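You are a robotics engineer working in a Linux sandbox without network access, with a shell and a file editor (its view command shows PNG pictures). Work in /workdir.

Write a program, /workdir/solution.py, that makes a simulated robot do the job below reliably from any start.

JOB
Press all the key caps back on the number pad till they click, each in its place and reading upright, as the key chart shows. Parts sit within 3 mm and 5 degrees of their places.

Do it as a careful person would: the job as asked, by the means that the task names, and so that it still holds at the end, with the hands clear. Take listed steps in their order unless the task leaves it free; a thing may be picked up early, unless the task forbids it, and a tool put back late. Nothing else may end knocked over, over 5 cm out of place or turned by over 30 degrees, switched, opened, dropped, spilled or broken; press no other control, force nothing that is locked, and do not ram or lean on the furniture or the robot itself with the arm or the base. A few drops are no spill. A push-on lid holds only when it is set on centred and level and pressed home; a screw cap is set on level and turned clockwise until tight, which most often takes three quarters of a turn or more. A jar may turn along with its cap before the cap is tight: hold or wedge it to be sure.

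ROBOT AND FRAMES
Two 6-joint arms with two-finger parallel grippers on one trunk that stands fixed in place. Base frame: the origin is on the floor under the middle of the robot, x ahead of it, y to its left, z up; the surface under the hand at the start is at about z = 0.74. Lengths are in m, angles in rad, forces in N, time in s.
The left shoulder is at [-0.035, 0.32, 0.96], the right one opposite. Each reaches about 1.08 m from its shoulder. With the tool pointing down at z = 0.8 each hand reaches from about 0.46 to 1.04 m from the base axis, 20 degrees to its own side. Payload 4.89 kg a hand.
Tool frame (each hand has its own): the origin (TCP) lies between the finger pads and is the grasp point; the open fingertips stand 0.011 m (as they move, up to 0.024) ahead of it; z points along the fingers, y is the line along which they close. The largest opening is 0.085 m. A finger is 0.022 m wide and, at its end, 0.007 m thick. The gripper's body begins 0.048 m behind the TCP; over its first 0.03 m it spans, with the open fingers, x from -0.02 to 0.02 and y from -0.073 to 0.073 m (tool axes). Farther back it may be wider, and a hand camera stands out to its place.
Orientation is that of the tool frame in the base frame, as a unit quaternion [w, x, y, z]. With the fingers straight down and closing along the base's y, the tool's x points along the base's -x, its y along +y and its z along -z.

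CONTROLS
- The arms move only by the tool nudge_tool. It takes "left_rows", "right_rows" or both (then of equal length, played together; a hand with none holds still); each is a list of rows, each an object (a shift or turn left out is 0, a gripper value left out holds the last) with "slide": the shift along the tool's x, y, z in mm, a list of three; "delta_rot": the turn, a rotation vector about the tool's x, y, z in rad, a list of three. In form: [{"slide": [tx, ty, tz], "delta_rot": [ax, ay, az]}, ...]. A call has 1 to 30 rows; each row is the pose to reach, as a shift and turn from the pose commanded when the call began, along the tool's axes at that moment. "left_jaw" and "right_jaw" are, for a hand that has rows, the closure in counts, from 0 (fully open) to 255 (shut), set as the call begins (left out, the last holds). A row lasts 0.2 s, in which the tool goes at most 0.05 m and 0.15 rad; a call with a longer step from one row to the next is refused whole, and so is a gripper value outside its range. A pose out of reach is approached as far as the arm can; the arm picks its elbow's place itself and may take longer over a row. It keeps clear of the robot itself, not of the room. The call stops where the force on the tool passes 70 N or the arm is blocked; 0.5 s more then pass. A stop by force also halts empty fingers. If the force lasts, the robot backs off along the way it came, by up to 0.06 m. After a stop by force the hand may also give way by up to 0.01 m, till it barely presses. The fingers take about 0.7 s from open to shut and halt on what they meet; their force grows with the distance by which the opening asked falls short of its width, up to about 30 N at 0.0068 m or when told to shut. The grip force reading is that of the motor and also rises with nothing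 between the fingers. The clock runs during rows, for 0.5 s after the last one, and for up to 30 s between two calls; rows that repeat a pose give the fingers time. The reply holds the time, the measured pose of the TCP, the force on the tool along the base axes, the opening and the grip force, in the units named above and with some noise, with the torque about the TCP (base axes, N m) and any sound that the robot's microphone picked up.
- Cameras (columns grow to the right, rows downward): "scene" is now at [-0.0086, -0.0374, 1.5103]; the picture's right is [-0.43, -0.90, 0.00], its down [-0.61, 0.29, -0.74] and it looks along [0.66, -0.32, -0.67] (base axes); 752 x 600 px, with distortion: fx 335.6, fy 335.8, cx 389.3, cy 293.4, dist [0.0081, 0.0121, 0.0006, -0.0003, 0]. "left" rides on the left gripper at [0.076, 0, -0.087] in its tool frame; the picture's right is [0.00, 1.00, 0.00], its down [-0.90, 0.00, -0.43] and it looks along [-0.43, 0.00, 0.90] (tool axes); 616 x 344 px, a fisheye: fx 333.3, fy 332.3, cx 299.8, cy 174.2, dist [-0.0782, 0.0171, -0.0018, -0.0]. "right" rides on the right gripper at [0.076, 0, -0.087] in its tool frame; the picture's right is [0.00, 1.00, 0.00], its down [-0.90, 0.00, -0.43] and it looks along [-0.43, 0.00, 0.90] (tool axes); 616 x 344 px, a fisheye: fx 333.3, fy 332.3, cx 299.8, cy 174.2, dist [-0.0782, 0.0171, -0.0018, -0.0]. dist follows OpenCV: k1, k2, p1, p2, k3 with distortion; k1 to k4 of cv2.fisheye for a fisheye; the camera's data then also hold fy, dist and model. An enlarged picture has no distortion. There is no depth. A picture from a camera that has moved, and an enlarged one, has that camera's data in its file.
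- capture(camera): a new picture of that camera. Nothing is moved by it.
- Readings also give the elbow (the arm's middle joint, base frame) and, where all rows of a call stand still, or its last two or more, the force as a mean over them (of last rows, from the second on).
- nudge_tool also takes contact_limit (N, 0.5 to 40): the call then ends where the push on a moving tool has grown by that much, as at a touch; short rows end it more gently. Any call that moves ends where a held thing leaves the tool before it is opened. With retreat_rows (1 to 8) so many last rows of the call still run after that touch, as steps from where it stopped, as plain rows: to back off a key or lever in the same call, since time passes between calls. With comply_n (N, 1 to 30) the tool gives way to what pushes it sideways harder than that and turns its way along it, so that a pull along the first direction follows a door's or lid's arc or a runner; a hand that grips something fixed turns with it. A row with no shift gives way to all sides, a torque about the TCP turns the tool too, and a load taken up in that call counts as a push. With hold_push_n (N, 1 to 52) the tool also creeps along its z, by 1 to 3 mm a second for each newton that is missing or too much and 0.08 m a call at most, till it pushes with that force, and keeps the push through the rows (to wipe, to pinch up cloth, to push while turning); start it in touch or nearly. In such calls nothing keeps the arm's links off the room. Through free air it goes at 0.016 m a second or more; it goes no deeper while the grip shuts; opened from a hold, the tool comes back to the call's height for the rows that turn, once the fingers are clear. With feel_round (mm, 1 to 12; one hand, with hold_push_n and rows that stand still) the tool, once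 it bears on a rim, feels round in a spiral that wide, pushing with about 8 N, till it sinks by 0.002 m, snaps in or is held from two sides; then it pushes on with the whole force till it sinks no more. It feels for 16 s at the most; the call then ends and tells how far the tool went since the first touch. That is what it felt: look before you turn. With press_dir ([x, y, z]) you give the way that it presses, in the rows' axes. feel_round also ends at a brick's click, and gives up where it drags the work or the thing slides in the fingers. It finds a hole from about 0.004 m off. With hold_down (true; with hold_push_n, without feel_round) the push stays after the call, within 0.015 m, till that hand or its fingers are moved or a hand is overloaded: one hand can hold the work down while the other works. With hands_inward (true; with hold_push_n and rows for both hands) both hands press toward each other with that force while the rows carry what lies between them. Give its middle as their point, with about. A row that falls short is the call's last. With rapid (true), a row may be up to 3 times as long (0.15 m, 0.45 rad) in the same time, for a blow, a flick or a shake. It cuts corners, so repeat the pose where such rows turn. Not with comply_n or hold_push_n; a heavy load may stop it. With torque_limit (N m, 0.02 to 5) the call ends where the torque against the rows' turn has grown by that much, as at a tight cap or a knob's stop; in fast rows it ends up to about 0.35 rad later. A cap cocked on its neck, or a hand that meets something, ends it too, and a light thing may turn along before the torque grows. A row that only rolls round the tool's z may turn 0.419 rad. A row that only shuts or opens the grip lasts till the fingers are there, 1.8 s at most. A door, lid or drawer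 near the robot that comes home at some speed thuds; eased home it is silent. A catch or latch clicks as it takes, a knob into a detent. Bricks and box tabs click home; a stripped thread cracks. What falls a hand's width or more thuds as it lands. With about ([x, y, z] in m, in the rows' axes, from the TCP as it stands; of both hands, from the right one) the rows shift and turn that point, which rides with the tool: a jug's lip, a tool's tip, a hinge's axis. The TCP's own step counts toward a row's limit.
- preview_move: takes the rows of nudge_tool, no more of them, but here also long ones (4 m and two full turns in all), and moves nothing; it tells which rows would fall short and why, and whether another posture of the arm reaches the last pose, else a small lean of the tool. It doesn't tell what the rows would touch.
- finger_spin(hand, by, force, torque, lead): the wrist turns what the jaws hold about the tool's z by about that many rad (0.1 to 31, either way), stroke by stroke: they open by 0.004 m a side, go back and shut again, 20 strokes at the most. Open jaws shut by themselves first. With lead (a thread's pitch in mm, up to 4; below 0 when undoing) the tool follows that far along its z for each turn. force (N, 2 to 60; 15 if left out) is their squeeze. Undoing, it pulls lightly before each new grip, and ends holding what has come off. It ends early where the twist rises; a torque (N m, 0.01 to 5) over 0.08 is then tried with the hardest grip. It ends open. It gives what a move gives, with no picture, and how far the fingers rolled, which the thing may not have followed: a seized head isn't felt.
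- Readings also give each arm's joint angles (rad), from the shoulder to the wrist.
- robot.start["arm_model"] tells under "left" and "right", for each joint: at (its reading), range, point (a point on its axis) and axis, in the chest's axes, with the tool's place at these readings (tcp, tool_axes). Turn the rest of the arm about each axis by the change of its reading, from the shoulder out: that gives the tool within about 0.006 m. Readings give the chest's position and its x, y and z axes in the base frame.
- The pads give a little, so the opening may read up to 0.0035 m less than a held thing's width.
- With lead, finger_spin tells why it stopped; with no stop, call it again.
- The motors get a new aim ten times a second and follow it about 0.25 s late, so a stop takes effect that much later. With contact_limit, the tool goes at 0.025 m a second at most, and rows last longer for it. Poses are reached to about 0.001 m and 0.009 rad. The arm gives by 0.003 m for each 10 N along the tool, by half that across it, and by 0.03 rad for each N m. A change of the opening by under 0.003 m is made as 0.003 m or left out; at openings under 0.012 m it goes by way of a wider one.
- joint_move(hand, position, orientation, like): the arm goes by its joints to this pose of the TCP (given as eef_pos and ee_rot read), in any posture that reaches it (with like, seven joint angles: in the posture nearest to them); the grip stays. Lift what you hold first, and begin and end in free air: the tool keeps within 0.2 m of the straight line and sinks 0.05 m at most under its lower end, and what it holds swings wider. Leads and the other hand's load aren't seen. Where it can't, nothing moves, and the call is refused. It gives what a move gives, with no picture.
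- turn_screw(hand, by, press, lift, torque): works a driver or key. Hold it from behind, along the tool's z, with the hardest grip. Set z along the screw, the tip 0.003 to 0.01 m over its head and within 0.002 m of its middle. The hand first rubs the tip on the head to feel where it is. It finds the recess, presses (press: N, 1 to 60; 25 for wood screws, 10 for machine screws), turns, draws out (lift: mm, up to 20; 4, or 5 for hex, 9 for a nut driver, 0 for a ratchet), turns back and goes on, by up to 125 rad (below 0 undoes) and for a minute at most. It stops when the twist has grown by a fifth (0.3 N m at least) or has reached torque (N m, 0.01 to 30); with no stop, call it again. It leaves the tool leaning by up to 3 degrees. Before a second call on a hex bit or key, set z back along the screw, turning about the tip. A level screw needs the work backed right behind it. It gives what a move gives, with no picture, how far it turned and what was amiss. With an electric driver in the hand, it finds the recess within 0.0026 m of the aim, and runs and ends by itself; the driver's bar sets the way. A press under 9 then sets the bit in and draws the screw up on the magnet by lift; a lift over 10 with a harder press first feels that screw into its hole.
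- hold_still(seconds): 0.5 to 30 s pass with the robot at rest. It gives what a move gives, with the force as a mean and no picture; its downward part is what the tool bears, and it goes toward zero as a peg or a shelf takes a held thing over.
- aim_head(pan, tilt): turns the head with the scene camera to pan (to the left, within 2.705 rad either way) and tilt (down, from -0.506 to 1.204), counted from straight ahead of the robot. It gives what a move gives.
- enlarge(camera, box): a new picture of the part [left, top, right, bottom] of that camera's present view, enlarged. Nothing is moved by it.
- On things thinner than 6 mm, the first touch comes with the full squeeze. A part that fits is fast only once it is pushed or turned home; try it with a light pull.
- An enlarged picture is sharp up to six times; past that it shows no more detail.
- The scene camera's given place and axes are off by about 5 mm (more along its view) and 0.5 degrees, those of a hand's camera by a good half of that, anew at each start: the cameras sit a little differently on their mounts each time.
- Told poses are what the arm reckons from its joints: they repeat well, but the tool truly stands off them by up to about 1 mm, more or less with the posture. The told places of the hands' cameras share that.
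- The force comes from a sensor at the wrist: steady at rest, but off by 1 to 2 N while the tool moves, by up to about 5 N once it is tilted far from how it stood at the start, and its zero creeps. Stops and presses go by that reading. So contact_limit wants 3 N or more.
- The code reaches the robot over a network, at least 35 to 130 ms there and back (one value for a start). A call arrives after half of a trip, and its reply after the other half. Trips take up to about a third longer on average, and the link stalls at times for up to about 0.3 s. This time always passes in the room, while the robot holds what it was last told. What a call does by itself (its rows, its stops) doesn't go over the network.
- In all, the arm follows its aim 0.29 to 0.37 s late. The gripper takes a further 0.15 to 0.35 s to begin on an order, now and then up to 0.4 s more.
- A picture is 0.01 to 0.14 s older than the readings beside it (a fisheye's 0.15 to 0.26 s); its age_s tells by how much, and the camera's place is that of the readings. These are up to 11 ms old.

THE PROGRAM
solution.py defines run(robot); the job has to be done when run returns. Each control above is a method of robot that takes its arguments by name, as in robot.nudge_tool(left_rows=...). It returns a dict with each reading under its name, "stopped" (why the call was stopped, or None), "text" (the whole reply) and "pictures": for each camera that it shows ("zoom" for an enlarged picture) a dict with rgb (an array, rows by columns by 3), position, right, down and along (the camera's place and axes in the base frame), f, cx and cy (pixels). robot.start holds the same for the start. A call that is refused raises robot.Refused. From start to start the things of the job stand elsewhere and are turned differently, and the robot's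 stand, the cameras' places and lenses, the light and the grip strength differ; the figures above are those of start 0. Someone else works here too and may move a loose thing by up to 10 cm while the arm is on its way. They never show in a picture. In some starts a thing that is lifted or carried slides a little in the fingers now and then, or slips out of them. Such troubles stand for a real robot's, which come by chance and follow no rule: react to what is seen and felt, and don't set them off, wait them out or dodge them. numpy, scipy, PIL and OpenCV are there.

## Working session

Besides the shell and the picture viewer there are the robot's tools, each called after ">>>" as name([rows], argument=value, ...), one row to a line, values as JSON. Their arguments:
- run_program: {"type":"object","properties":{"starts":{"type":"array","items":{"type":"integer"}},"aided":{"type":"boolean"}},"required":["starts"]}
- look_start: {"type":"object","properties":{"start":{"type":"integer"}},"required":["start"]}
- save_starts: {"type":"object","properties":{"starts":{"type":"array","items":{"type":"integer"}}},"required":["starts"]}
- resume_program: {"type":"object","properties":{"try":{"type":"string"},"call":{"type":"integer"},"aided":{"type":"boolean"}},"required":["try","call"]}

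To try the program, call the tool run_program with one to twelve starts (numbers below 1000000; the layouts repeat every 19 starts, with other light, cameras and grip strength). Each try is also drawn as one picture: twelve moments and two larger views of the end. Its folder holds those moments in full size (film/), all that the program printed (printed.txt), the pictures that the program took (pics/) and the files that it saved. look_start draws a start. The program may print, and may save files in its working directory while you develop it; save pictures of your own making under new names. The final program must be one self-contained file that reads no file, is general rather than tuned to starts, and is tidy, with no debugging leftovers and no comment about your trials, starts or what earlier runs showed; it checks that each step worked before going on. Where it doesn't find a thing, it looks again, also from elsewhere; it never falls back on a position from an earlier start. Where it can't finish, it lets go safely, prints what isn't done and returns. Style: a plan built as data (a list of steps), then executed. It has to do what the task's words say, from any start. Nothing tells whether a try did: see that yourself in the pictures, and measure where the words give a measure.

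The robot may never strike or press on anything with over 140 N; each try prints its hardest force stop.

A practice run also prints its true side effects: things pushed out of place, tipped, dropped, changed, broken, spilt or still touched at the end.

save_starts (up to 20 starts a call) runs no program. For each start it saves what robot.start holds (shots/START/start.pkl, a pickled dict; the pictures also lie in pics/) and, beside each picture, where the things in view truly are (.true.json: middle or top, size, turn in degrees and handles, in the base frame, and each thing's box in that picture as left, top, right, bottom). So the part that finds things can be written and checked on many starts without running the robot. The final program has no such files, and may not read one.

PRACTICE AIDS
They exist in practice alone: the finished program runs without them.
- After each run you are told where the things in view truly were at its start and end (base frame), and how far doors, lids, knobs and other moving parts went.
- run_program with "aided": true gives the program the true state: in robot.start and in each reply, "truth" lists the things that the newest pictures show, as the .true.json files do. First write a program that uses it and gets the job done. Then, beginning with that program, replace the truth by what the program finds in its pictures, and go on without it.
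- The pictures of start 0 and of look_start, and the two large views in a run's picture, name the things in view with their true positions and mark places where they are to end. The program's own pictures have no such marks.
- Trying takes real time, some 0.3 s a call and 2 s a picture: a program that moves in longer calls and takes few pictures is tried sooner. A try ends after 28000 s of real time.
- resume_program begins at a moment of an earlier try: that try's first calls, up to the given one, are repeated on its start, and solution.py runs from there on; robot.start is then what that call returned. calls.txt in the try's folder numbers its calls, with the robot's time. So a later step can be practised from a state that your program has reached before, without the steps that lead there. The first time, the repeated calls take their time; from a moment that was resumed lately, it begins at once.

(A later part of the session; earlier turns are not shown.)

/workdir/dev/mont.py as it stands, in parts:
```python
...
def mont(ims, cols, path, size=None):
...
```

```bash
cd /workdir; sed -n 780,1110p dev/src.py; cat dev/tail.py dev/build.sh dev/v.py dev/harness.py
```

```text
        if np.median(np.abs(fit.fun)) > 0.5:
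            raise Trouble("the views of the pad do not agree")
        hand.mount, hand.mount_axes, self.pad, self.pad_yaw = unpack(fit.x)

    # ---- finding caps

    def note(self, cap):
        """Note a cap that stands upright on the table, in the place of any other noted there."""
        if not cap or cap.name in self.seated or self.over_pad(cap.top):
            return False
        self.loose = {name: other for name, other in self.loose.items() if apart(other.top, cap.top) > 12 * MM}
        self.loose[cap.name] = cap
        return True

    def look_over(self, tile):
        """Note the upright caps in one part of the table; returns where else something new lies."""
        point = self.on_table(self.pad + tile, CAP_HEIGHT / 2)
        view = self.survey_view(point)
        before, seated = self.earlier.setdefault(tile, (view, set(self.seated)))

        def new_things():
            return changes(before, view, point, [*self.loose.values(), *map(self.home, self.seated - seated)])

        for spot in lumps(view, point) + new_things():
            if not self.over_pad(spot) and all(apart(spot, cap.top) > 8 * MM for cap in self.loose.values()):
                top = self.on_table(spot, CAP_HEIGHT)
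                self.note(identify(self.hand.look(top, 0.05), self.signs, top, 12 * MM))
        return new_things()

    def survey(self):
        """Look over the whole table, tile by neighbouring tile."""
        for tile in sorted(TILES, key=lambda tile: (tile[0], tile[1] * (-1) ** round(tile[0] / 0.16))):
            self.look_over(tile)

    def remember_pad(self):
        tile = TILES[0]
        self.earlier[tile] = self.survey_view(self.on_table(self.pad + tile, CAP_HEIGHT / 2)), set(self.seated)

    def examine(self, spot):
        """Look at a spot from several sides; returns the cap there, if any, and the view from above."""
        hand, point = self.hand, self.on_table(spot, 26 * MM)
        views = []
        for offset in ((-0.06, 0.11, 0.19), (-0.13, 0, 0.19), (-0.06, -0.11, 0.19), (-0.03, 0, 0.19)):
            place = hand.within_reach(point + offset - tool_axes(0) @ hand.mount)
            self.travel(np.minimum(place, self.pad + [0.13, 1, 1]), gap=WIDE)
            views.append(hand.look(self.on_table(spot, 18 * MM), 0.05))
        middles = point + np.mgrid[-18:19:2, -18:19:2, -20:21:2].reshape(3, -1).T * MM
        middles = middles[cKDTree(self.solids()).query(middles)[0] > 4 * MM]
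        kinds = {foot_size(name).max(): name for name in KEYS if name not in self.seated}
        best = max((fit_shape(views, name, point, middles) for name in kinds.values()), key=lambda cap: cap.match)
        return best if best.match > GOOD_SHAPE else None, views[-1]

    def search(self, name):
        """Look for a cap, from the hand outward; caps that lie badly are put right on the way."""
        start, examined = self.hand.place, []
        for tile in sorted(TILES, key=lambda tile: apart(self.pad + tile, start)):
            for spot in self.look_over(tile):
                if name not in self.loose and sum(apart(spot, other) < 15 * MM for other in examined) < 2:
                    examined.append(spot)
                    cap, view = self.examine(spot)
                    if cap:
                        self.put_right(cap, view)
            if name in self.loose:
                return
        raise Lost("it was not found")

    def close_look(self, name):
        """Stand over the cap and measure it; returns it with the view."""
        for _ in range(4):
            if name not in self.loose:
                self.search(name)
            last = self.loose.pop(name).top
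            self.travel(self.hand.within_reach(self.on_table(last, TRAVEL)), gap=WIDE)
            view = self.hand.look(last, 0.04)
            rough = rough_matches(view, {name: self.signs[name]}, last, 25 * MM)[0]
            cap = identify(view, self.signs, rough.top)
            if self.note(cap) and cap.name == name and apart(cap.top, last) < 10 * MM:
                return self.loose.pop(name), view
        raise Trouble("it could not be measured")

    # ---- taking and putting down

    def grips(self, cap, view, yaws, shifts, depth):
        """The grips on this cap, each with a cost for what may be in its way."""
        points, obstacles = cap_points(cap), np.r_[self.solids(), self.switches()]
        obstacles = obstacles[np.linalg.norm(obstacles - cap.top, axis=1) < 0.07]
        flat, busy = clutter(view, self.on_table(cap.top, CAP_HEIGHT / 2), 40 * MM)
        things = flat.on_level(np.argwhere((busy > 0) & flat.seen & ~flat.mask(points, 11))[:, ::-1],
                               self.table + CAP_HEIGHT / 2)
        things = things[~self.over_pad(things)]
        for yaw in wrap(np.asarray(yaws)):
            camera = cap.top + tool_axes(yaw) @ self.hand.mount
            if camera[0] < max(self.pad[0] + 0.1, cap.top[0] + 0.015):      # the chart stands behind the pad
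                for shift in shifts:
                    grip = grip_on(points, obstacles, yaw, shift, depth)
                    failed = sum(apart(bad.place, grip.place) < 5 * MM and abs(np.sin(bad.yaw - yaw)) < 0.3
                                 for bad in self.bad_grips)
                    yield min(under_fingers(things, grip).sum() / 40, 3) + 4 * failed + 0.3 * abs(yaw), grip

    def edge_grip(self, cap, view):
        """The best square grip on an upright cap's upper edge, or None where there is no room."""
        options = []
        for cost, grip in self.grips(cap, view, heading(cap.axes) + np.arange(4) * np.pi / 2, [0], EDGE_GRIP):
            at_pad = wrap(self.pad_yaw + grip.yaw - heading(cap.axes))
            if grip.depth > 0.95 * EDGE_GRIP and cost < 7:
                options.append((cost + 2 * (abs(at_pad) > 2) + 0.6 * (grip.width > 0.025), grip))
        return min(options, key=lambda option: option[0])[1] if options else None

    def firm_grip(self, cap, view):
        """The best grip on a cap that lies anyhow: deep, square on its faces and fit to tip it."""
        def cost(option):
            crowding, grip = option
            axes = tool_axes(grip.yaw).T @ cap.axes
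            askew = np.arccos(min(np.abs(axes[1]).max(), 1))
            aside = apart(grip.place, cap.top - cap.axes[:, 2] * CAP_HEIGHT / 2)
            return (crowding - grip.depth / MM + 9 * askew + 0.2 * aside / MM + 2 * tipping(axes[:, 2])[1]
                    + 1.0 * (grip.width > 0.028))

        shifts = np.array([0, -3, 3, -6, 6, -10, 10]) * MM
        return min(self.grips(cap, view, np.radians(np.arange(0, 360, 3)), shifts, FIRM_GRIP), key=cost)[1]

    def take(self, cap, grip):
        """Shut the fingers on the cap; returns its pose in the tool's frame."""
        hand = self.hand
        self.bad_grips.append(grip)
        hand.set_gap(grip.width + 2 * PLAY)
        above = grip.place + (grip.depth + 5 * MM) * UP
        if not self.travel(at_height(above, max(above[2] + 8 * MM, self.table + TRAVEL)), grip.yaw):
            raise Trouble("the hand could not get over it")
        if hand.go(above, step=0.02, touch=None if cap.match > GOOD_SIGN else 5) and hand.go(grip.place, step=2.5 * MM, touch=4):
            hand.settle(grip.place, 1.2 * MM, 0.5 * MM)
        if hand.place[2] - grip.place[2] > max(grip.depth / 2, 0.7 * MM):
            raise Trouble("the fingers met something beside it")
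        hand.set_gap(0)
        if not 9 * MM < hand.gap < grip.width + MM:
            raise Trouble("the fingers did not shut on it")
        self.holding = cap, self.bad_grips.pop()
        held = hand.to_tool(cap)
        return held._replace(top=held.top - [0, (held.top - held.axes[:, 2] * CAP_HEIGHT / 2)[1], 0])

    def carry(self, place, yaw, lean=0.0):
        """Lift the held cap to this height and bring it there."""
        hand = self.hand
        if not (hand.rise(place[2]) and hand.go(place, yaw, rest=2)
                and (not lean or hand.go(place, lean=lean))) or hand.gap < 9 * MM:
            raise Trouble("it slipped out of the fingers")

    def release(self):
        hand = self.hand
        self.holding = None
        hand.set_gap(hand.gap + 8 * MM)
        hand.rise(max(self.table + TRAVEL, hand.aim[2] + 10 * MM))

    def let_go(self):
        """Put back whatever is still held, and lift the hand."""
        hand = self.hand
        if self.holding and hand.gap > 9 * MM:
            cap, grip = self.holding
            if self.travel(grip.place + 10 * MM * UP, grip.yaw):
                hand.go(grip.place, step=1.5 * MM, touch=3)
            if hand.gap > 9 * MM and hand.place[2] < grip.place[2] + 12 * MM:
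                self.release()
                self.note(cap if cap.match > GOOD_SIGN else None)
        self.holding = None
        hand.rise(self.table + TRAVEL + 20 * MM)

    def put_right(self, cap, view):
        """Bring a cap to a bare spot and tip it over there till it stands on its foot."""
        hand, yaw = self.hand, -np.pi / 2
        for _ in range(5):
            spot = self.bare_spot()
            held = self.take(cap, self.firm_grip(cap, view))
            lean = tipping(held.axes[:, 2])[0]
            points = np.r_[cap_points(held), [(-FINGER[0] / 2, 0, TIP), (FINGER[0] / 2, 0, TIP)]]
            clear = max(self.table + SEATED_TOP + points[:, 2].max(), hand.aim[2]) + 12 * MM
            points = points @ tool_axes(yaw, lean).T
            down = at_height(spot - points.mean(0), self.table + MM - points[:, 2].min())
            self.carry(at_height(down, clear), yaw, lean)
            if not hand.go(down + 8 * MM * UP, lean=lean, step=0.015) and hand.gap < 9 * MM:
                raise Trouble("it slipped out of the fingers")
            hand.go(down, lean=lean, step=1.5 * MM, touch=3)
            self.release()
            cap, view = self.examine(spot)
            if not cap:
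                raise Trouble("it rolled away")
            if tilt(cap.axes) < 0.3 and self.note(identify(view, self.signs, self.on_table(cap.top, CAP_HEIGHT))):
                return
        raise Trouble("it could not be stood on its foot")

    # ---- fitting one cap

    def in_fingers(self, held, sign):
        """Measure the held cap anew, in the tool's frame."""
        expected = self.hand.from_tool(held)
        view = self.hand.look(expected.top, 0.022)
        rough = rough_matches(view, {held.name: sign}, expected.top, 4 * MM, expected.axes)[0]
        cap = fit_sign(view, sign, rough)
        if cap.match < 0.7 or apart(cap.top, expected.top) > 1.6 * MM:
            raise Trouble("it slid in the fingers")
        return self.hand.to_tool(cap)

    def set_on_stem(self, held):
        """Lower the cap till the fingertips are level with the seated caps, and let go."""
        hand, home = self.hand, self.home(held.name).top
        yaw = hand.yaw + wrap(self.pad_yaw - heading(tool_axes(hand.yaw) @ held.axes))
        foot = tool_axes(yaw) @ (held.top - CAP_HEIGHT * held.axes[:, 2])
        above = self.on_table(home, STEM_TOP + 1.5 * MM) - foot
        down = at_height(above, home[2] + TIP + 0.3 * MM)
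        if hand.go(at_height(above, hand.aim[2]), yaw, rest=0) and hand.go(above, step=4 * MM, touch=5):
            hand.settle(above, 0.5 * MM, 1.0 * MM)
            hand.go(down + (hand.aim - hand.place) * [0.5, 0.5, 0], step=1.2 * MM, touch=4)
        if hand.gap < 9 * MM or hand.place[2] > down[2] + 1.8 * MM:
            raise Trouble("it did not go onto its stem")
        self.release()

    def bring(self, name):
        """Fetch the cap and leave it on its stem."""
        cap, view = self.close_look(name)
        grip = self.edge_grip(cap, view)
        if not grip:
            self.put_right(cap, view)
            raise Trouble("there was no room to take it")
        light = self.signs[name].light
        ink = ink_reader(view, light, cap.top, cap.axes)(cap.top, cap.axes)
        held = self.take(cap, grip)
        yaw = wrap(self.pad_yaw + grip.yaw - heading(cap.axes) + 0.3) - 0.3
        self.carry(self.on_table(self.home(name).top, TRAVEL), yaw)
        self.set_on_stem(self.in_fingers(held, Sign(light, np.float32(ink).reshape(SIGN_SIDE, -1))))

    def turn_on_stem(self, name):
        """How far the cap is turned as it rests on its stem, or None if it is not there."""
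        hand, top = self.hand, self.home(name).top + CLICK_TRAVEL * UP
        self.travel(self.on_table(top, TRAVEL + 12 * MM), hand.yaw, 45 * MM)
        cap = identify(hand.look(top, 0.025), self.signs, top, 4 * MM)
        if cap and cap.name == name and apart(cap.top, top) < 2 * MM:
            off = wrap(heading(cap.axes) - self.pad_yaw)
            if abs(off) < 0.35:
                return off
        return None

    def square_up(self, name):
        """Turn a resting cap square, by shutting the fingers on its upper edge."""
        hand, home = self.hand, self.home(name)
        quarters = round((hand.yaw - self.pad_yaw) / (np.pi / 2))
        place = home.top + (TIP + 0.2 * MM) * UP
        hand.go(place + 6 * MM * UP, self.pad_yaw + quarters * np.pi / 2,
                gap=foot_size(name)[1 - quarters % 2] + PLAY, rest=3)
        if hand.go(place, step=1.2 * MM, touch=3):
            hand.settle(place, 0.6 * MM, 0.3 * MM)
        hand.set_gap(foot_size(name)[1 - quarters % 2] - 5 * MM)
        self.release()

    def press_home(self, name):
        hand, contact = self.hand, self.home(name).top + TIP * UP
        if not hand.go(contact + 9 * MM * UP, gap=0, rest=3):
            raise Trouble("the hand could not get over it")
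        for force in (17, 26, 34):
            hand.go(contact - force * GIVE * UP, step=2 * MM)
            done = "snap" in hand.reply["text"] or hand.place[2] < contact[2] + 0.3 * MM
            hand.go(contact + 4 * MM * UP, rest=0)
            if done:
                return
        raise Trouble("it did not click")

    def seat(self, name):
        turned = None if name in self.loose else self.turn_on_stem(name)
        if turned is None:
            self.bring(name)
            turned = self.turn_on_stem(name)
        for _ in range(3):
            if turned is not None and abs(turned) > np.radians(2.5):
                self.square_up(name)
                turned = self.turn_on_stem(name)
        if turned is None:
            raise Trouble("it did not settle on its stem")
        self.press_home(name)
        self.seated.add(name)
        self.remember_pad()

    def fit_cap(self, name):
        for _ in range(10):
            try:
                return self.seat(name)
            except (Trouble, self.robot.Refused) as trouble:
                reason = trouble
                self.let_go()
                if isinstance(trouble, Lost):
                    break
        print(f"{name}: {reason}")

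    # ---- the end

    def check_pad(self):
        """Read every key on the pad; those not in place and upright count as not seated."""
        point = self.on_table(self.pad, SEATED_TOP)
        self.travel(self.hand.station(point, self.table + 0.12), gap=WIDE)
        view = self.hand.look(point, 0.06)
        for name in KEYS:
            top = self.home(name).top
            cap = identify(view, self.signs, top, 3 * MM)
            if not (cap and cap.name == name and apart(cap.top, top) < 3 * MM
                    and abs(wrap(heading(cap.axes) - self.pad_yaw)) < np.radians(5)):
                self.seated.discard(name)

    def missing(self):
        return [name for name in KEYS if name not in self.seated]

    def fit_the_rest(self):
        for name in self.missing():
            self.fit_cap(name)

    def stand_clear(self):
        self.let_go()
        self.hand.rise(self.table + 0.25, gap=WIDE)


def run(robot):
    job = Job(robot)
    plan = [(job.clear_left_arm,), (job.find_pad,), (job.read_chart,), (job.feel_table,),
            (job.measure_pad,), (job.survey,),
            *((job.fit_cap, name) for name in KEYS),
            (job.check_pad,), (job.fit_the_rest,)]
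    try:
        for step, *arguments in plan:
            step(*arguments)
    except (Trouble, robot.Refused) as trouble:
        print(f"Stopped: {trouble}")
    job.stand_clear()
    print("Not done: " + ", ".join(job.missing()) if job.missing() else "All key caps are pressed home.")


# ================= development hooks =================
import functools, pickle, time as _time
SABOTAGE = 0.0
TWIST = 0.0
_log = open('log.txt', 'w'); _n = [0]; _views = []; _trace = []; _J = []
def L(*a): print(*a, file=_log, flush=True)
def _r(x, k=1): return np.round(np.asarray(x, float), k).tolist()
def _cap(c):
    if c is None: return None
    return (c.name, _r(c.top * 1000, 0), 'tilt', _r(np.degrees(tilt(c.axes)), 0), 'hd', _r(np.degrees(heading(c.axes)), 0), round(float(c.match), 2))
_T0 = _time.time()
class _Stop(BaseException): pass
class _Spy:
    def __init__(s, r): s._r = r
    def __getattr__(s, k):
        v = getattr(s._r, k)
        if k in ('start', 'Refused'): return v
        def call(*a, **kw):
            if _time.time() - _T0 > 1300 or _n[0] > 1500: L('OUT OF TEST TIME'); raise _Stop()
            try: r = v(*a, **kw)
            except s._r.Refused as e: L('    ! REFUSED', k, e); raise
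            _n[0] += 1
            ex = [l.replace('(right hand)', '')[:60] for l in r['text'].split('\n') if l.startswith(('heard', 'stopped'))]
            if ex and ex != ['heard: snap']: L('    !', _n[0], ex, r.get('right_eef_pos'), r.get('right_ft_force'))
            return r
        return call
def _wrap(cls, name, after):
    f = getattr(cls, name)
    @functools.wraps(f)
    def g(self, *a, **k):
        try: r = f(self, *a, **k)
        except Trouble as e:
            if not getattr(e, 'told', 0): L('  TROUBLE', name, e, 'call', _n[0], 'view', len(_views) - 1); e.told = 1
            raise
        if after: after(self, r, *a, **k)
        return r
    setattr(cls, name, g)
def _look(h, v, point, half):
    _views.append(dict(call=_n[0], f=v.f, centre=v.centre, place=v.place, axes=v.axes, point=point, half=half, tool=(h.place, h.axes), jpg=cv2.imencode('.jpg', v.rgb, [cv2.IMWRITE_JPEG_QUALITY, 93])[1]))
_wrap(Hand, 'look', _look)
_wrap(Hand, 'go', lambda h, r, place, *a, **k: _trace.append((_n[0], np.array(place), h.place, h.axes, h.yaw, h.reply[h.side + '_ft_force'], h.gap, r, k, 'snap' in h.reply['text'])))
_wrap(Job, 'measure_pad', lambda j, r: L('pad', _r(j.pad * 1000), _r(np.degrees(j.pad_yaw), 2), 'table', _r(j.table * 1000), 'mount', _r(j.hand.mount * 1000), 'call', _n[0]))
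_wrap(Job, 'survey', lambda j, r: L('survey', len(j.loose), min([round(c.match, 2) for c in j.loose.values()] or [0]), 'call', _n[0]))
_wrap(Job, 'look_over', lambda j, r, t: r and L('  new things', t[:2], [_r(x[:2] * 1000, 0) for x in r], 'call', _n[0]))
_wrap(Job, 'examine', lambda j, r, s: L('  examine', _r(s[:2] * 1000, 0), _cap(r[0]), 'call', _n[0], 'view', len(_views) - 1))
_wrap(Job, 'close_look', lambda j, r, n: L(_cap(r[0]), 'call', _n[0], 'view', len(_views) - 1))
_wrap(Job, 'firm_grip', lambda j, r, *a: L('  firm', _r(r.place * 1000, 0), 'yaw', _r(np.degrees(r.yaw), 0), 'w', _r(r.width * 1000), 'depth', _r(r.depth * 1000)))
_wrap(Job, 'take', lambda j, r, *a: L('  take', _r(r.top * 1000), 'gap', j.hand.gap, 'yaw', _r(np.degrees(j.hand.yaw), 0), 'lean', _r(np.degrees(tipping(r.axes[:, 2])), 0)))
_wrap(Job, 'in_fingers', lambda j, r, held, s: L('  held', _r((r.top - held.top) * 1000), _r(np.degrees(Rotation.from_matrix(r.axes @ held.axes.T).as_rotvec()[2])), round(r.match, 3), 'yaw', _r(np.degrees(j.hand.yaw), 0), 'view', len(_views) - 1))
_wrap(Job, 'turn_on_stem', lambda j, r, n: L('  rest', r if r is None else _r(np.degrees(r)), 'view', len(_views) - 1))
_wrap(Job, 'square_up', lambda j, r, n: L('  squared', [t[6] for t in _trace[-4:]]))
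_wrap(Job, 'press_home', lambda j, r, n: L('  pressed', [(_r((t[2][2] - TIP - j.home(n).top[2]) * 1000), t[5][2], t[9]) for t in _trace[-6:] if t[5][2] > 8 and apart(t[1], j.home(n).top) < 0.003]))
for _m in ('seat', 'bring', 'carry', 'set_on_stem', 'find_pad', 'read_chart', 'feel_table', 'put_right', 'search', 'bare_spot'): _wrap(Job, _m, None)
def _check(j, r):
    v = _views[-1]; view = View(cv2.imdecode(v['jpg'], 1), v['f'], v['centre'], v['place'], v['axes'])
    caps = [identify(view, j.signs, j.home(n).top, 3 * MM) for n in KEYS]
    L('final yaw', [c and _r(np.degrees(heading(c.axes) - j.pad_yaw)) for c in caps], 'off', max([_r(apart(c.top, j.home(c.name).top) * 1000) for c in caps if c] or [0]), 'match', min([round(c.match, 2) for c in caps if c] or [0]))
_wrap(Job, 'check_pad', _check)
_init = Job.__init__
def _init2(self, robot):
    _init(self, robot); _J.append(self); self.rng = np.random.default_rng(int(np.sum(robot.start['pictures']['scene']['rgb']))); self.dropped = set()
Job.__init__ = _init2
_carry = Job.carry
def _carry2(self, place, yaw, lean=0.0):
    h = self.hand; name = self.holding[0].name
    if self.over_pad(place) and name not in self.dropped and self.rng.random() < SABOTAGE:
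        self.dropped.add(name); h.rise(place[2]); start, y0 = h.aim.copy(), h.yaw
        u = (place - start) / np.linalg.norm(place - start); left = self.rng.uniform(0.02, 0.09)
        h.go(place - u * left, yaw * 0.9 + 0.1 * y0, lean=self.rng.uniform(0, 0.25), rest=0)
        h.go(place, yaw, gap=h.gap + 10 * MM, step=0.02); h.set_gap(0); L('  SABOTAGE drop')
    return _carry(self, place, yaw, lean)
Job.carry = _carry2
_set = Job.set_on_stem
def _set2(self, held):
    if self.rng.random() < TWIST:
        a = self.rng.choice([-1, 1]) * self.rng.uniform(4, 10); L('  SABOTAGE twist', round(a, 1)); held = held._replace(axes=held.axes @ level(np.radians(a)))
    return _set(self, held)
Job.set_on_stem = _set2
_run = run
def run(robot):
    t = _time.time()
    try: _run(_Spy(robot))
    except _Stop: print('test cut')
    finally:
        j = _J[0]; L('real time', int(_time.time() - t))
        pickle.dump(dict(views=_views, trace=_trace, signs={k: tuple(v) for k, v in (j.signs or {}).items()}, pad=j.pad, pad_yaw=j.pad_yaw, table=j.table, mount=(j.hand.mount, j.hand.mount_axes)), open('data.pkl', 'wb'))
# build.sh [sabotage] [twist]
cd /workdir; cat dev/src.py dev/tail.py | sed "s/^SABOTAGE = .*/SABOTAGE = ${1:-0}/; s/^TWIST = .*/TWIST = ${2:-0}/" > solution.py; python3 -m py_compile solution.py
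"""v.py RUN cols size idx... -> /tmp/a.png"""
import sys, pickle, cv2, numpy as np
sys.path.insert(0,'/workdir/dev')
from mont import mont
def load(run): return pickle.load(open(f'/workdir/runs/{run}/data.pkl','rb'))
def bgr(v): return cv2.imdecode(v['jpg'],1)[...,::-1].copy()
if __name__=='__main__':
    d=load(sys.argv[1]); ims=[]
    for i in sys.argv[4:]:
        im=bgr(d['views'][int(i)]); cv2.putText(im,i,(10,50),0,1.6,(0,255,255),3); ims.append(im)
    mont(ims,int(sys.argv[2]),'/tmp/a.png',int(sys.argv[3]))

def restored(robot, run, start):
    import pickle
    d = pickle.load(open(f'/workdir/runs/{run}/data.pkl', 'rb'))
    first = pickle.load(open(f'/workdir/shots/{start}/start.pkl', 'rb'))
    class R:
        def __getattr__(s, k): return getattr(robot, k)
    r = R(); r.start = first
    job = Job(r); h = job.hand
    h.reply = robot.start if 'right_eef_pos' in robot.start else robot.hold_still(seconds=0.5)
    h.aim, h.aim_axes, h.yaw = h.place, h.axes, heading(h.axes @ tool_axes(0))
    h.mount, h.mount_axes = d['mount']
    job.pad, job.pad_yaw, job.table = d['pad'], d['pad_yaw'], d['table']
    job.signs = {k: Sign(*v) for k, v in d['signs'].items()}
    return job
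def truth(r, name):
    return [(t['centre'], t['yaw'], t['tilt']) for t in r.get('truth', []) if t['name'] == name + ' key cap']
```

```bash
cd /workdir; ls runs/014_start106 runs/014_start106/pics | head -70; cat runs/014_start106/log.txt; cat dev/mont.py; ls shots | tr '\n' ' '
```

```text
runs/014_start106:
calls.txt
data.pkl
film
film.png
log.txt
pics
printed.txt
solution.py

runs/014_start106/pics:
000_left.json
000_left.png
000_right.json
000_right.png
000_scene.json
000_scene.png
005_zoom.json
005_zoom.png
006_scene.json
006_scene.png
007_zoom.json
007_zoom.png
009_scene.json
009_scene.png
010_zoom.json
010_zoom.png
012_scene.json
012_scene.png
013_zoom.json
013_zoom.png
015_zoom.json
015_zoom.png
017_zoom.json
017_zoom.png
020_zoom.json
020_zoom.png
022_zoom.json
022_zoom.png
  TROUBLE read_chart the key chart could not be read call 20 view 4
real time 14
import sys, cv2, numpy as np, pickle
def mont(ims, cols, path, size=None):
    if size: ims=[cv2.resize(i,(size,int(size*i.shape[0]/i.shape[1])),interpolation=cv2.INTER_AREA) for i in ims]
    H=max(i.shape[0] for i in ims); W=max(i.shape[1] for i in ims)
    rows=(len(ims)+cols-1)//cols
    out=np.zeros((rows*H,cols*W,3),np.uint8)
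    for k,i in enumerate(ims):
        if i.ndim==2: i=np.dstack([i]*3)
        out[k//cols*H:k//cols*H+i.shape[0],k%cols*W:k%cols*W+i.shape[1]]=i
    cv2.imwrite(path,out)
if __name__=='__main__':
    S=pickle.load(open(sys.argv[1]+'/shots.pkl','rb'))
    sel=list(map(int,sys.argv[4:])) or range(len(S))
    mont([list(S[i]['pictures'].values())[0]['rgb'][:,:,::-1] for i in sel],int(sys.argv[2]),'/tmp/a.png',int(sys.argv[3]))
0 1 10 11 12 13 14 15 16 17 18 2 3 4 5 6 7 8 9 
```

```bash
cd /workdir; wc -l runs/014_start104/log.txt; awk '/call 1006/{f=1} f' runs/014_start104/log.txt | cut -c1-170 | head -150
```

```text
290 runs/014_start104/log.txt
  examine [616.0, -361.0] ('dot', [617.0, -348.0, 747.0], 'tilt', 96.0, 'hd', -88.0, 0.57) call 1006 view 273
  firm [617.0, -349.0, 775.0] yaw -105.0 w 18.6 depth 7.0
  take [0.2, 0.0, 27.2] gap 0.0178 yaw -105.0 lean [64.0, 32.0]
  examine [523.0, -433.0] ('dot', [522.0, -435.0, 752.0], 'tilt', 3.0, 'hd', 92.0, 0.58) call 1031 view 278
('three', [522.0, -436.0, 752.0], 'tilt', 0.0, 'hd', 2.0, 1.0) call 1034 view 279
  take [0.1, 0.0, 20.2] gap 0.015 yaw -88.0 lean [0.0, 0.0]
  held [-0.5, 0.0, 0.0] 0.1 0.925 yaw -90.0 view 280
  rest -0.8 view 281
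  pressed [(-0.3, 17.4, True)]
('enter', [786.0, -435.0, 752.0], 'tilt', 0.0, 'hd', -45.0, 0.98) call 1062 view 283
  take [-0.7, -0.0, 20.5] gap 0.015 yaw -45.0 lean [0.0, 0.0]
  SABOTAGE drop
  TROUBLE carry it slipped out of the fingers call 1073 view 283
  rest None view 284
  new things (0, 0) [[679.0, -466.0], [840.0, -626.0]] call 1081
  examine [679.0, -466.0] ('zero', [670.0, -459.0, 786.0], 'tilt', 1.0, 'hd', 86.0, 0.59) call 1090 view 290
  firm [670.0, -459.0, 802.0] yaw -3.0 w 18.4 depth 7.0
  take [0.0, -0.1, 16.7] gap 0.0164 yaw -3.0 lean [0.0, 1.0]
  examine [522.0, -433.0] ('zero', [522.0, -433.0, 752.0], 'tilt', 2.0, 'hd', 1.0, 0.64) call 1115 view 295
('enter', [522.0, -433.0, 752.0], 'tilt', 0.0, 'hd', -90.0, 0.98) call 1118 view 296
  take [0.2, -0.0, 20.8] gap 0.015 yaw -90.0 lean [0.0, 0.0]
  held [-0.5, 0.2, 0.0] -0.9 0.82 yaw 0.0 view 297
  rest -0.4 view 298
  pressed [(-0.4, 18.2, True)]
('zero', [811.0, -713.0, 752.0], 'tilt', 0.0, 'hd', 20.0, 1.0) call 1145 view 300
  take [0.1, -0.0, 20.7] gap 0.015 yaw -70.0 lean [0.0, 0.0]
  held [-0.6, 0.0, -0.0] -1.5 0.928 yaw -90.0 view 301
  rest -0.9 view 302
  pressed [(-0.1, 18.2, True)]
('dot', [784.0, -644.0, 752.0], 'tilt', 0.0, 'hd', -148.0, 1.0) call 1170 view 304
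  take [0.3, -0.0, 20.6] gap 0.015 yaw -58.0 lean [0.0, 0.0]
  held [-0.4, 0.1, 0.0] -0.3 0.866 yaw 90.0 view 305
  rest 0.1 view 306
  pressed [(-0.5, 17.7, True)]
final yaw [2.1, -0.4, 0.1, 1.1, 0.0, -2.4, -0.1, -0.4, 0.2, -2.5, 0.1, -1.4, None, -0.9, -0.4, -0.8, 0.1] off 0.4 match 0.98
  rest None view 309
  new things (0, 0) [[837.0, -639.0], [838.0, -250.0]] call 1203
  examine [837.0, -639.0] None call 1212 view 316
  examine [838.0, -250.0] None call 1220 view 320
  new things (-0.17, 0) [[496.0, -474.0], [615.0, -466.0], [653.0, -427.0], [668.0, -253.0]] call 1228
  examine [496.0, -474.0] ('two', [503.0, -468.0, 748.0], 'tilt', 96.0, 'hd', -157.0, 0.64) call 1237 view 330
  firm [497.0, -469.0, 775.0] yaw -75.0 w 13.9 depth 7.0
  take [-0.4, 6.0, 27.1] gap 0.0129 yaw -75.0 lean [64.0, 94.0]
  examine [523.0, -433.0] ('two', [529.0, -435.0, 748.0], 'tilt', 95.0, 'hd', 21.0, 0.63) call 1262 view 335
  firm [523.0, -437.0, 775.0] yaw -78.0 w 13.6 depth 7.0
  take [-0.4, 6.0, 27.2] gap 0.0129 yaw -78.0 lean [64.0, 93.0]
  examine [485.0, -451.0] ('two', [490.0, -453.0, 747.0], 'tilt', 95.0, 'hd', 101.0, 0.63) call 1287 view 340
  firm [484.0, -454.0, 774.0] yaw -78.0 w 13.7 depth 7.0
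  take [-0.7, 6.0, 27.3] gap 0.0123 yaw -78.0 lean [64.0, 93.0]
  examine [524.0, -439.0] ('two', [530.0, -441.0, 748.0], 'tilt', 96.0, 'hd', -77.0, 0.6) call 1312 view 345
  firm [524.0, -442.0, 775.0] yaw -78.0 w 13.9 depth 7.0
  take [0.6, 6.0, 27.2] gap 0.0129 yaw -78.0 lean [64.0, 92.0]
  examine [485.0, -447.0] ('two', [491.0, -450.0, 748.0], 'tilt', 96.0, 'hd', -76.0, 0.59) call 1337 view 350
  firm [485.0, -451.0, 775.0] yaw -75.0 w 13.9 depth 7.0
  take [0.1, 6.0, 27.6] gap 0.0123 yaw -75.0 lean [64.0, 94.0]
  examine [525.0, -436.0] ('two', [531.0, -439.0, 747.0], 'tilt', 96.0, 'hd', -76.0, 0.62) call 1362 view 355
  TROUBLE put_right it could not be stood on its foot call 1362 view 355
  rest None view 356
  new things (0, 0) [[529.0, -450.0]] call 1371
  examine [529.0, -450.0] ('two', [531.0, -439.0, 747.0], 'tilt', 96.0, 'hd', 103.0, 0.64) call 1380 view 363
  firm [525.0, -440.0, 774.0] yaw -75.0 w 14.2 depth 7.0
  take [-0.1, 6.0, 26.8] gap 0.0123 yaw -75.0 lean [64.0, 94.0]
  examine [485.0, -446.0] ('two', [492.0, -449.0, 747.0], 'tilt', 96.0, 'hd', -80.0, 0.64) call 1405 view 368
  firm [486.0, -450.0, 774.0] yaw -81.0 w 13.9 depth 7.0
  take [0.3, 6.0, 27.0] gap 0.0123 yaw -81.0 lean [64.0, 91.0]
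  examine [526.0, -436.0] ('two', [532.0, -440.0, 748.0], 'tilt', 96.0, 'hd', 19.0, 0.59) call 1430 view 373
  firm [526.0, -441.0, 775.0] yaw -78.0 w 13.7 depth 7.0
  take [-0.3, 6.0, 27.0] gap 0.0123 yaw -78.0 lean [64.0, 93.0]
  examine [487.0, -445.0] ('two', [493.0, -448.0, 747.0], 'tilt', 95.0, 'hd', 34.0, 0.62) call 1455 view 378
  firm [487.0, -449.0, 775.0] yaw -75.0 w 13.9 depth 7.0
  take [-0.0, 6.0, 27.1] gap 0.0123 yaw -75.0 lean [64.0, 94.0]
  examine [527.0, -436.0] ('two', [533.0, -439.0, 747.0], 'tilt', 96.0, 'hd', -77.0, 0.62) call 1480 view 383
  firm [527.0, -440.0, 775.0] yaw -78.0 w 14.0 depth 7.0
  take [0.3, 6.0, 27.1] gap 0.0123 yaw -78.0 lean [64.0, 91.0]
  examine [487.0, -440.0] ('two', [493.0, -444.0, 748.0], 'tilt', 96.0, 'hd', -78.0, 0.62) call 1505 view 388
  TROUBLE put_right it could not be stood on its foot call 1505 view 388
  rest None view 389
  new things (-0.17, 0) [[487.0, -454.0], [615.0, -467.0], [653.0, -427.0], [616.0, -433.0]] call 1518
  examine [487.0, -454.0] ('two', [493.0, -444.0, 748.0], 'tilt', 96.0, 'hd', -79.0, 0.66) call 1527 view 399
  firm [487.0, -445.0, 775.0] yaw -78.0 w 14.1 depth 7.0
  take [0.0, 6.0, 26.8] gap 0.0129 yaw -78.0 lean [64.0, 94.0]
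  examine [529.0, -436.0] ('two', [534.0, -439.0, 748.0], 'tilt', 96.0, 'hd', 102.0, 0.62) call 1553 view 404
  firm [528.0, -440.0, 775.0] yaw -78.0 w 13.8 depth 7.0
  take [-0.0, 6.0, 27.5] gap 0.0123 yaw -78.0 lean [64.0, 92.0]
  examine [489.0, -445.0] ('two', [494.0, -447.0, 748.0], 'tilt', 96.0, 'hd', -145.0, 0.61) call 1578 view 409
  firm [488.0, -449.0, 775.0] yaw -75.0 w 14.0 depth 7.0
  take [-0.1, 6.0, 26.8] gap 0.0123 yaw -75.0 lean [64.0, 94.0]
  examine [530.0, -437.0] ('two', [536.0, -439.0, 747.0], 'tilt', 96.0, 'hd', -155.0, 0.6) call 1603 view 414
  firm [530.0, -440.0, 774.0] yaw -78.0 w 13.6 depth 7.0
  take [0.3, 6.0, 26.9] gap 0.0123 yaw -78.0 lean [64.0, 93.0]
  examine [490.0, -445.0] ('two', [496.0, -446.0, 748.0], 'tilt', 96.0, 'hd', 101.0, 0.6) call 1628 view 419
  firm [490.0, -447.0, 775.0] yaw -78.0 w 14.0 depth 7.0
  take [-0.3, 6.0, 27.2] gap 0.0123 yaw -78.0 lean [64.0, 94.0]
  examine [532.0, -437.0] ('two', [538.0, -440.0, 748.0], 'tilt', 96.0, 'hd', 21.0, 0.62) call 1653 view 424
  TROUBLE put_right it could not be stood on its foot call 1653 view 424
  rest None view 425
  new things (0, 0) [[537.0, -451.0], [837.0, -639.0]] call 1663
  examine [537.0, -451.0] ('two', [538.0, -440.0, 748.0], 'tilt', 95.0, 'hd', -177.0, 0.62) call 1672 view 433
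  firm [532.0, -441.0, 775.0] yaw -75.0 w 14.1 depth 7.0
  take [-0.3, 6.0, 27.2] gap 0.0123 yaw -75.0 lean [64.0, 94.0]
  examine [491.0, -445.0] ('two', [497.0, -447.0, 747.0], 'tilt', 96.0, 'hd', -76.0, 0.61) call 1697 view 438
  firm [491.0, -448.0, 775.0] yaw -75.0 w 14.1 depth 7.0
  take [0.1, 6.0, 27.3] gap 0.0123 yaw -75.0 lean [64.0, 94.0]
  examine [532.0, -436.0] ('two', [538.0, -440.0, 747.0], 'tilt', 95.0, 'hd', -152.0, 0.62) call 1722 view 443
  firm [532.0, -441.0, 774.0] yaw -78.0 w 13.5 depth 7.0
  take [0.0, 6.0, 27.0] gap 0.0123 yaw -78.0 lean [64.0, 92.0]
    ! 1736 ['stopped in row 4 : the force on the tool changed by as much '] [0.4924, -0.468, 0.7712] [-3.9, 0.6, -3.5]
  examine [492.0, -444.0] ('two', [500.0, -456.0, 748.0], 'tilt', 96.0, 'hd', -5.0, 0.61) call 1747 view 448
  firm [494.0, -456.0, 775.0] yaw 93.0 w 14.5 depth 7.0
  take [0.6, -6.0, 27.2] gap 0.0123 yaw 93.0 lean [64.0, 90.0]
  examine [530.0, -430.0] ('two', [524.0, -432.0, 747.0], 'tilt', 97.0, 'hd', 79.0, 0.72) call 1772 view 453
  firm [530.0, -433.0, 774.0] yaw -12.0 w 18.2 depth 7.0
  take [5.9, -0.1, 27.3] gap 0.0178 yaw -12.0 lean [64.0, 33.0]
  examine [491.0, -445.0] ('two', [491.0, -448.0, 751.0], 'tilt', 1.0, 'hd', 3.0, 0.58) call 1797 view 458
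('two', [491.0, -448.0, 752.0], 'tilt', 0.0, 'hd', -88.0, 0.99) call 1800 view 459
  take [-0.2, 0.0, 20.5] gap 0.015 yaw -88.0 lean [0.0, 0.0]
  held [-0.5, 0.2, -0.0] 0.2 0.947 yaw 0.0 view 460
  rest -0.1 view 461
  pressed [(-0.3, 17.5, True)]
real time 1617
```

```bash
cd /workdir; cat runs/014_start104/printed.txt | head; grep -n "two" runs/014_start104/log.txt | head -30 | cut -c1-160; sed -n 95,160p runs/014_start104/log.txt | cut -c1-170
```

```text
two: the fingers did not shut on it
All key caps are pressed home.
101:('two', [442.0, -284.0, 752.0], 'tilt', 0.0, 'hd', -42.0, 0.99) call 586 view 142
211:  examine [496.0, -474.0] ('two', [503.0, -468.0, 748.0], 'tilt', 96.0, 'hd', -157.0, 0.64) call 1237 view 330
214:  examine [523.0, -433.0] ('two', [529.0, -435.0, 748.0], 'tilt', 95.0, 'hd', 21.0, 0.63) call 1262 view 335
217:  examine [485.0, -451.0] ('two', [490.0, -453.0, 747.0], 'tilt', 95.0, 'hd', 101.0, 0.63) call 1287 view 340
220:  examine [524.0, -439.0] ('two', [530.0, -441.0, 748.0], 'tilt', 96.0, 'hd', -77.0, 0.6) call 1312 view 345
223:  examine [485.0, -447.0] ('two', [491.0, -450.0, 748.0], 'tilt', 96.0, 'hd', -76.0, 0.59) call 1337 view 350
226:  examine [525.0, -436.0] ('two', [531.0, -439.0, 747.0], 'tilt', 96.0, 'hd', -76.0, 0.62) call 1362 view 355
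230:  examine [529.0, -450.0] ('two', [531.0, -439.0, 747.0], 'tilt', 96.0, 'hd', 103.0, 0.64) call 1380 view 363
233:  examine [485.0, -446.0] ('two', [492.0, -449.0, 747.0], 'tilt', 96.0, 'hd', -80.0, 0.64) call 1405 view 368
236:  examine [526.0, -436.0] ('two', [532.0, -440.0, 748.0], 'tilt', 96.0, 'hd', 19.0, 0.59) call 1430 view 373
239:  examine [487.0, -445.0] ('two', [493.0, -448.0, 747.0], 'tilt', 95.0, 'hd', 34.0, 0.62) call 1455 view 378
242:  examine [527.0, -436.0] ('two', [533.0, -439.0, 747.0], 'tilt', 96.0, 'hd', -77.0, 0.62) call 1480 view 383
245:  examine [487.0, -440.0] ('two', [493.0, -444.0, 748.0], 'tilt', 96.0, 'hd', -78.0, 0.62) call 1505 view 388
249:  examine [487.0, -454.0] ('two', [493.0, -444.0, 748.0], 'tilt', 96.0, 'hd', -79.0, 0.66) call 1527 view 399
252:  examine [529.0, -436.0] ('two', [534.0, -439.0, 748.0], 'tilt', 96.0, 'hd', 102.0, 0.62) call 1553 view 404
255:  examine [489.0, -445.0] ('two', [494.0, -447.0, 748.0], 'tilt', 96.0, 'hd', -145.0, 0.61) call 1578 view 409
258:  examine [530.0, -437.0] ('two', [536.0, -439.0, 747.0], 'tilt', 96.0, 'hd', -155.0, 0.6) call 1603 view 414
261:  examine [490.0, -445.0] ('two', [496.0, -446.0, 748.0], 'tilt', 96.0, 'hd', 101.0, 0.6) call 1628 view 419
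264:  examine [532.0, -437.0] ('two', [538.0, -440.0, 748.0], 'tilt', 96.0, 'hd', 21.0, 0.62) call 1653 view 424
268:  examine [537.0, -451.0] ('two', [538.0, -440.0, 748.0], 'tilt', 95.0, 'hd', -177.0, 0.62) call 1672 view 433
271:  examine [491.0, -445.0] ('two', [497.0, -447.0, 747.0], 'tilt', 96.0, 'hd', -76.0, 0.61) call 1697 view 438
274:  examine [532.0, -436.0] ('two', [538.0, -440.0, 747.0], 'tilt', 95.0, 'hd', -152.0, 0.62) call 1722 view 443
278:  examine [492.0, -444.0] ('two', [500.0, -456.0, 748.0], 'tilt', 96.0, 'hd', -5.0, 0.61) call 1747 view 448
281:  examine [530.0, -430.0] ('two', [524.0, -432.0, 747.0], 'tilt', 97.0, 'hd', 79.0, 0.72) call 1772 view 453
284:  examine [491.0, -445.0] ('two', [491.0, -448.0, 751.0], 'tilt', 1.0, 'hd', 3.0, 0.58) call 1797 view 458
285:('two', [491.0, -448.0, 752.0], 'tilt', 0.0, 'hd', -88.0, 0.99) call 1800 view 459
  TROUBLE bring there was no room to take it call 557 view 137
('one', [518.0, -439.0, 752.0], 'tilt', 0.0, 'hd', 1.0, 1.0) call 561 view 138
  take [0.2, -0.0, 21.0] gap 0.015 yaw -89.0 lean [0.0, 0.0]
  held [-1.0, 0.0, -0.0] 0.1 0.928 yaw -90.0 view 139
  rest -1.3 view 140
  pressed [(-0.4, 18.7, True)]
('two', [442.0, -284.0, 752.0], 'tilt', 0.0, 'hd', -42.0, 0.99) call 586 view 142
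  take [0.3, 0.0, 20.6] gap 0.015 yaw 48.0 lean [0.0, 0.0]
  SABOTAGE drop
  TROUBLE carry it slipped out of the fingers call 597 view 142
  rest None view 143
  new things (0, 0) [[556.0, -405.0], [835.0, -254.0]] call 607
  examine [556.0, -405.0] ('dot', [558.0, -394.0, 748.0], 'tilt', 96.0, 'hd', -120.0, 0.62) call 616 view 151
  firm [555.0, -399.0, 775.0] yaw -39.0 w 14.2 depth 7.0
  take [1.0, 6.0, 27.3] gap 0.0129 yaw -39.0 lean [64.0, 91.0]
  examine [518.0, -439.0] ('dot', [523.0, -441.0, 748.0], 'tilt', 95.0, 'hd', -145.0, 0.6) call 641 view 156
  firm [517.0, -443.0, 775.0] yaw -75.0 w 13.7 depth 7.0
  take [-0.4, 6.0, 27.2] gap 0.0123 yaw -75.0 lean [64.0, 93.0]
  examine [514.0, -401.0] ('dot', [520.0, -405.0, 747.0], 'tilt', 95.0, 'hd', -156.0, 0.6) call 666 view 161
  firm [515.0, -406.0, 774.0] yaw -78.0 w 13.6 depth 7.0
  take [-0.4, 6.0, 27.0] gap 0.0123 yaw -78.0 lean [64.0, 93.0]
  examine [514.0, -457.0] ('dot', [520.0, -460.0, 747.0], 'tilt', 96.0, 'hd', 102.0, 0.63) call 691 view 166
  firm [514.0, -461.0, 774.0] yaw -78.0 w 13.8 depth 7.0
  take [-0.2, 6.0, 26.8] gap 0.0129 yaw -78.0 lean [64.0, 93.0]
  examine [518.0, -419.0] ('dot', [524.0, -422.0, 747.0], 'tilt', 96.0, 'hd', 102.0, 0.63) call 717 view 171
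  firm [518.0, -423.0, 774.0] yaw -78.0 w 13.8 depth 7.0
  take [0.1, 6.0, 27.2] gap 0.0123 yaw -78.0 lean [64.0, 93.0]
  examine [497.0, -465.0] ('dot', [503.0, -468.0, 748.0], 'tilt', 95.0, 'hd', 26.0, 0.63) call 742 view 176
  TROUBLE put_right it could not be stood on its foot call 742 view 176
  rest None view 177
  new things (0, 0) [[838.0, -639.0]] call 750
  examine [838.0, -639.0] ('zero', [827.0, -630.0, 750.0], 'tilt', 117.0, 'hd', -120.0, 0.46) call 759 view 183
  firm [833.0, -633.0, 787.0] yaw 87.0 w 27.7 depth 7.0
    ! 766 ['stopped in row 1 : the force on the tool changed by as much '] [0.8326, -0.6332, 0.8106] [-0.8, 0.0, -1.8]
  TROUBLE take the fingers met something beside it call 766 view 184
  rest None view 185
  new things (0, 0) [[835.0, -639.0], [858.0, -485.0], [858.0, -549.0], [834.0, -583.0]] call 777
  examine [835.0, -639.0] ('zero', [833.0, -630.0, 749.0], 'tilt', 118.0, 'hd', -133.0, 0.47) call 786 view 194
  firm [839.0, -631.0, 786.0] yaw 12.0 w 40.7 depth 7.0
  TROUBLE take the fingers did not shut on it call 795 view 195
  rest None view 196
  new things (0, 0) [[838.0, -594.0], [838.0, -413.0], [837.0, -506.0], [836.0, -381.0]] call 806
  examine [838.0, -594.0] ('zero', [828.0, -578.0, 788.0], 'tilt', 52.0, 'hd', 19.0, 0.54) call 815 view 205
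  firm [823.0, -578.0, 814.0] yaw 0.0 w 39.9 depth 7.0
  TROUBLE take the fingers did not shut on it call 824 view 206
  rest None view 207
  new things (0, 0) [[837.0, -411.0], [838.0, -595.0], [837.0, -533.0], [836.0, -358.0]] call 835
  examine [837.0, -411.0] ('zero', [819.0, -431.0, 779.0], 'tilt', 119.0, 'hd', -7.0, 0.59) call 844 view 216
  firm [822.0, -431.0, 810.0] yaw 0.0 w 38.1 depth 7.0
  TROUBLE take the fingers did not shut on it call 853 view 217
  rest None view 218
  new things (0, 0) [[838.0, -412.0], [836.0, -278.0], [837.0, -305.0], [837.0, -306.0]] call 864
  examine [838.0, -412.0] ('zero', [821.0, -429.0, 776.0], 'tilt', 119.0, 'hd', -6.0, 0.58) call 873 view 227
  firm [817.0, -430.0, 807.0] yaw 0.0 w 37.9 depth 7.0
  TROUBLE take the fingers did not shut on it call 882 view 228
  rest None view 229
  new things (0, 0) [[838.0, -414.0], [836.0, -302.0], [836.0, -335.0], [837.0, -379.0]] call 893
  examine [838.0, -414.0] ('zero', [816.0, -431.0, 784.0], 'tilt', 118.0, 'hd', 166.0, 0.56) call 902 view 238
  firm [822.0, -432.0, 816.0] yaw 18.0 w 40.6 depth 7.0
  TROUBLE take the fingers did not shut on it call 911 view 239
  rest None view 240
  new things (0, 0) [[838.0, -412.0], [837.0, -601.0], [836.0, -313.0], [836.0, -275.0]] call 922
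  examine [838.0, -412.0] ('zero', [820.0, -432.0, 777.0], 'tilt', 119.0, 'hd', 174.0, 0.59) call 931 view 249
  firm [829.0, -432.0, 808.0] yaw -3.0 w 37.5 depth 7.0
  TROUBLE take the fingers did not shut on it call 940 view 250
  rest None view 251
```

```bash
cd /workdir; python3 -c "
import cv2,sys
sys.path.insert(0,'dev')
from mont import mont
P='runs/014_start106/pics/'
mont([cv2.imread(P+n+'.png') for n in ['006_scene','007_zoom','010_zoom','015_zoom','017_zoom','020_zoom']],3,'/tmp/a.png',560)"
```

```text
(no output)
```

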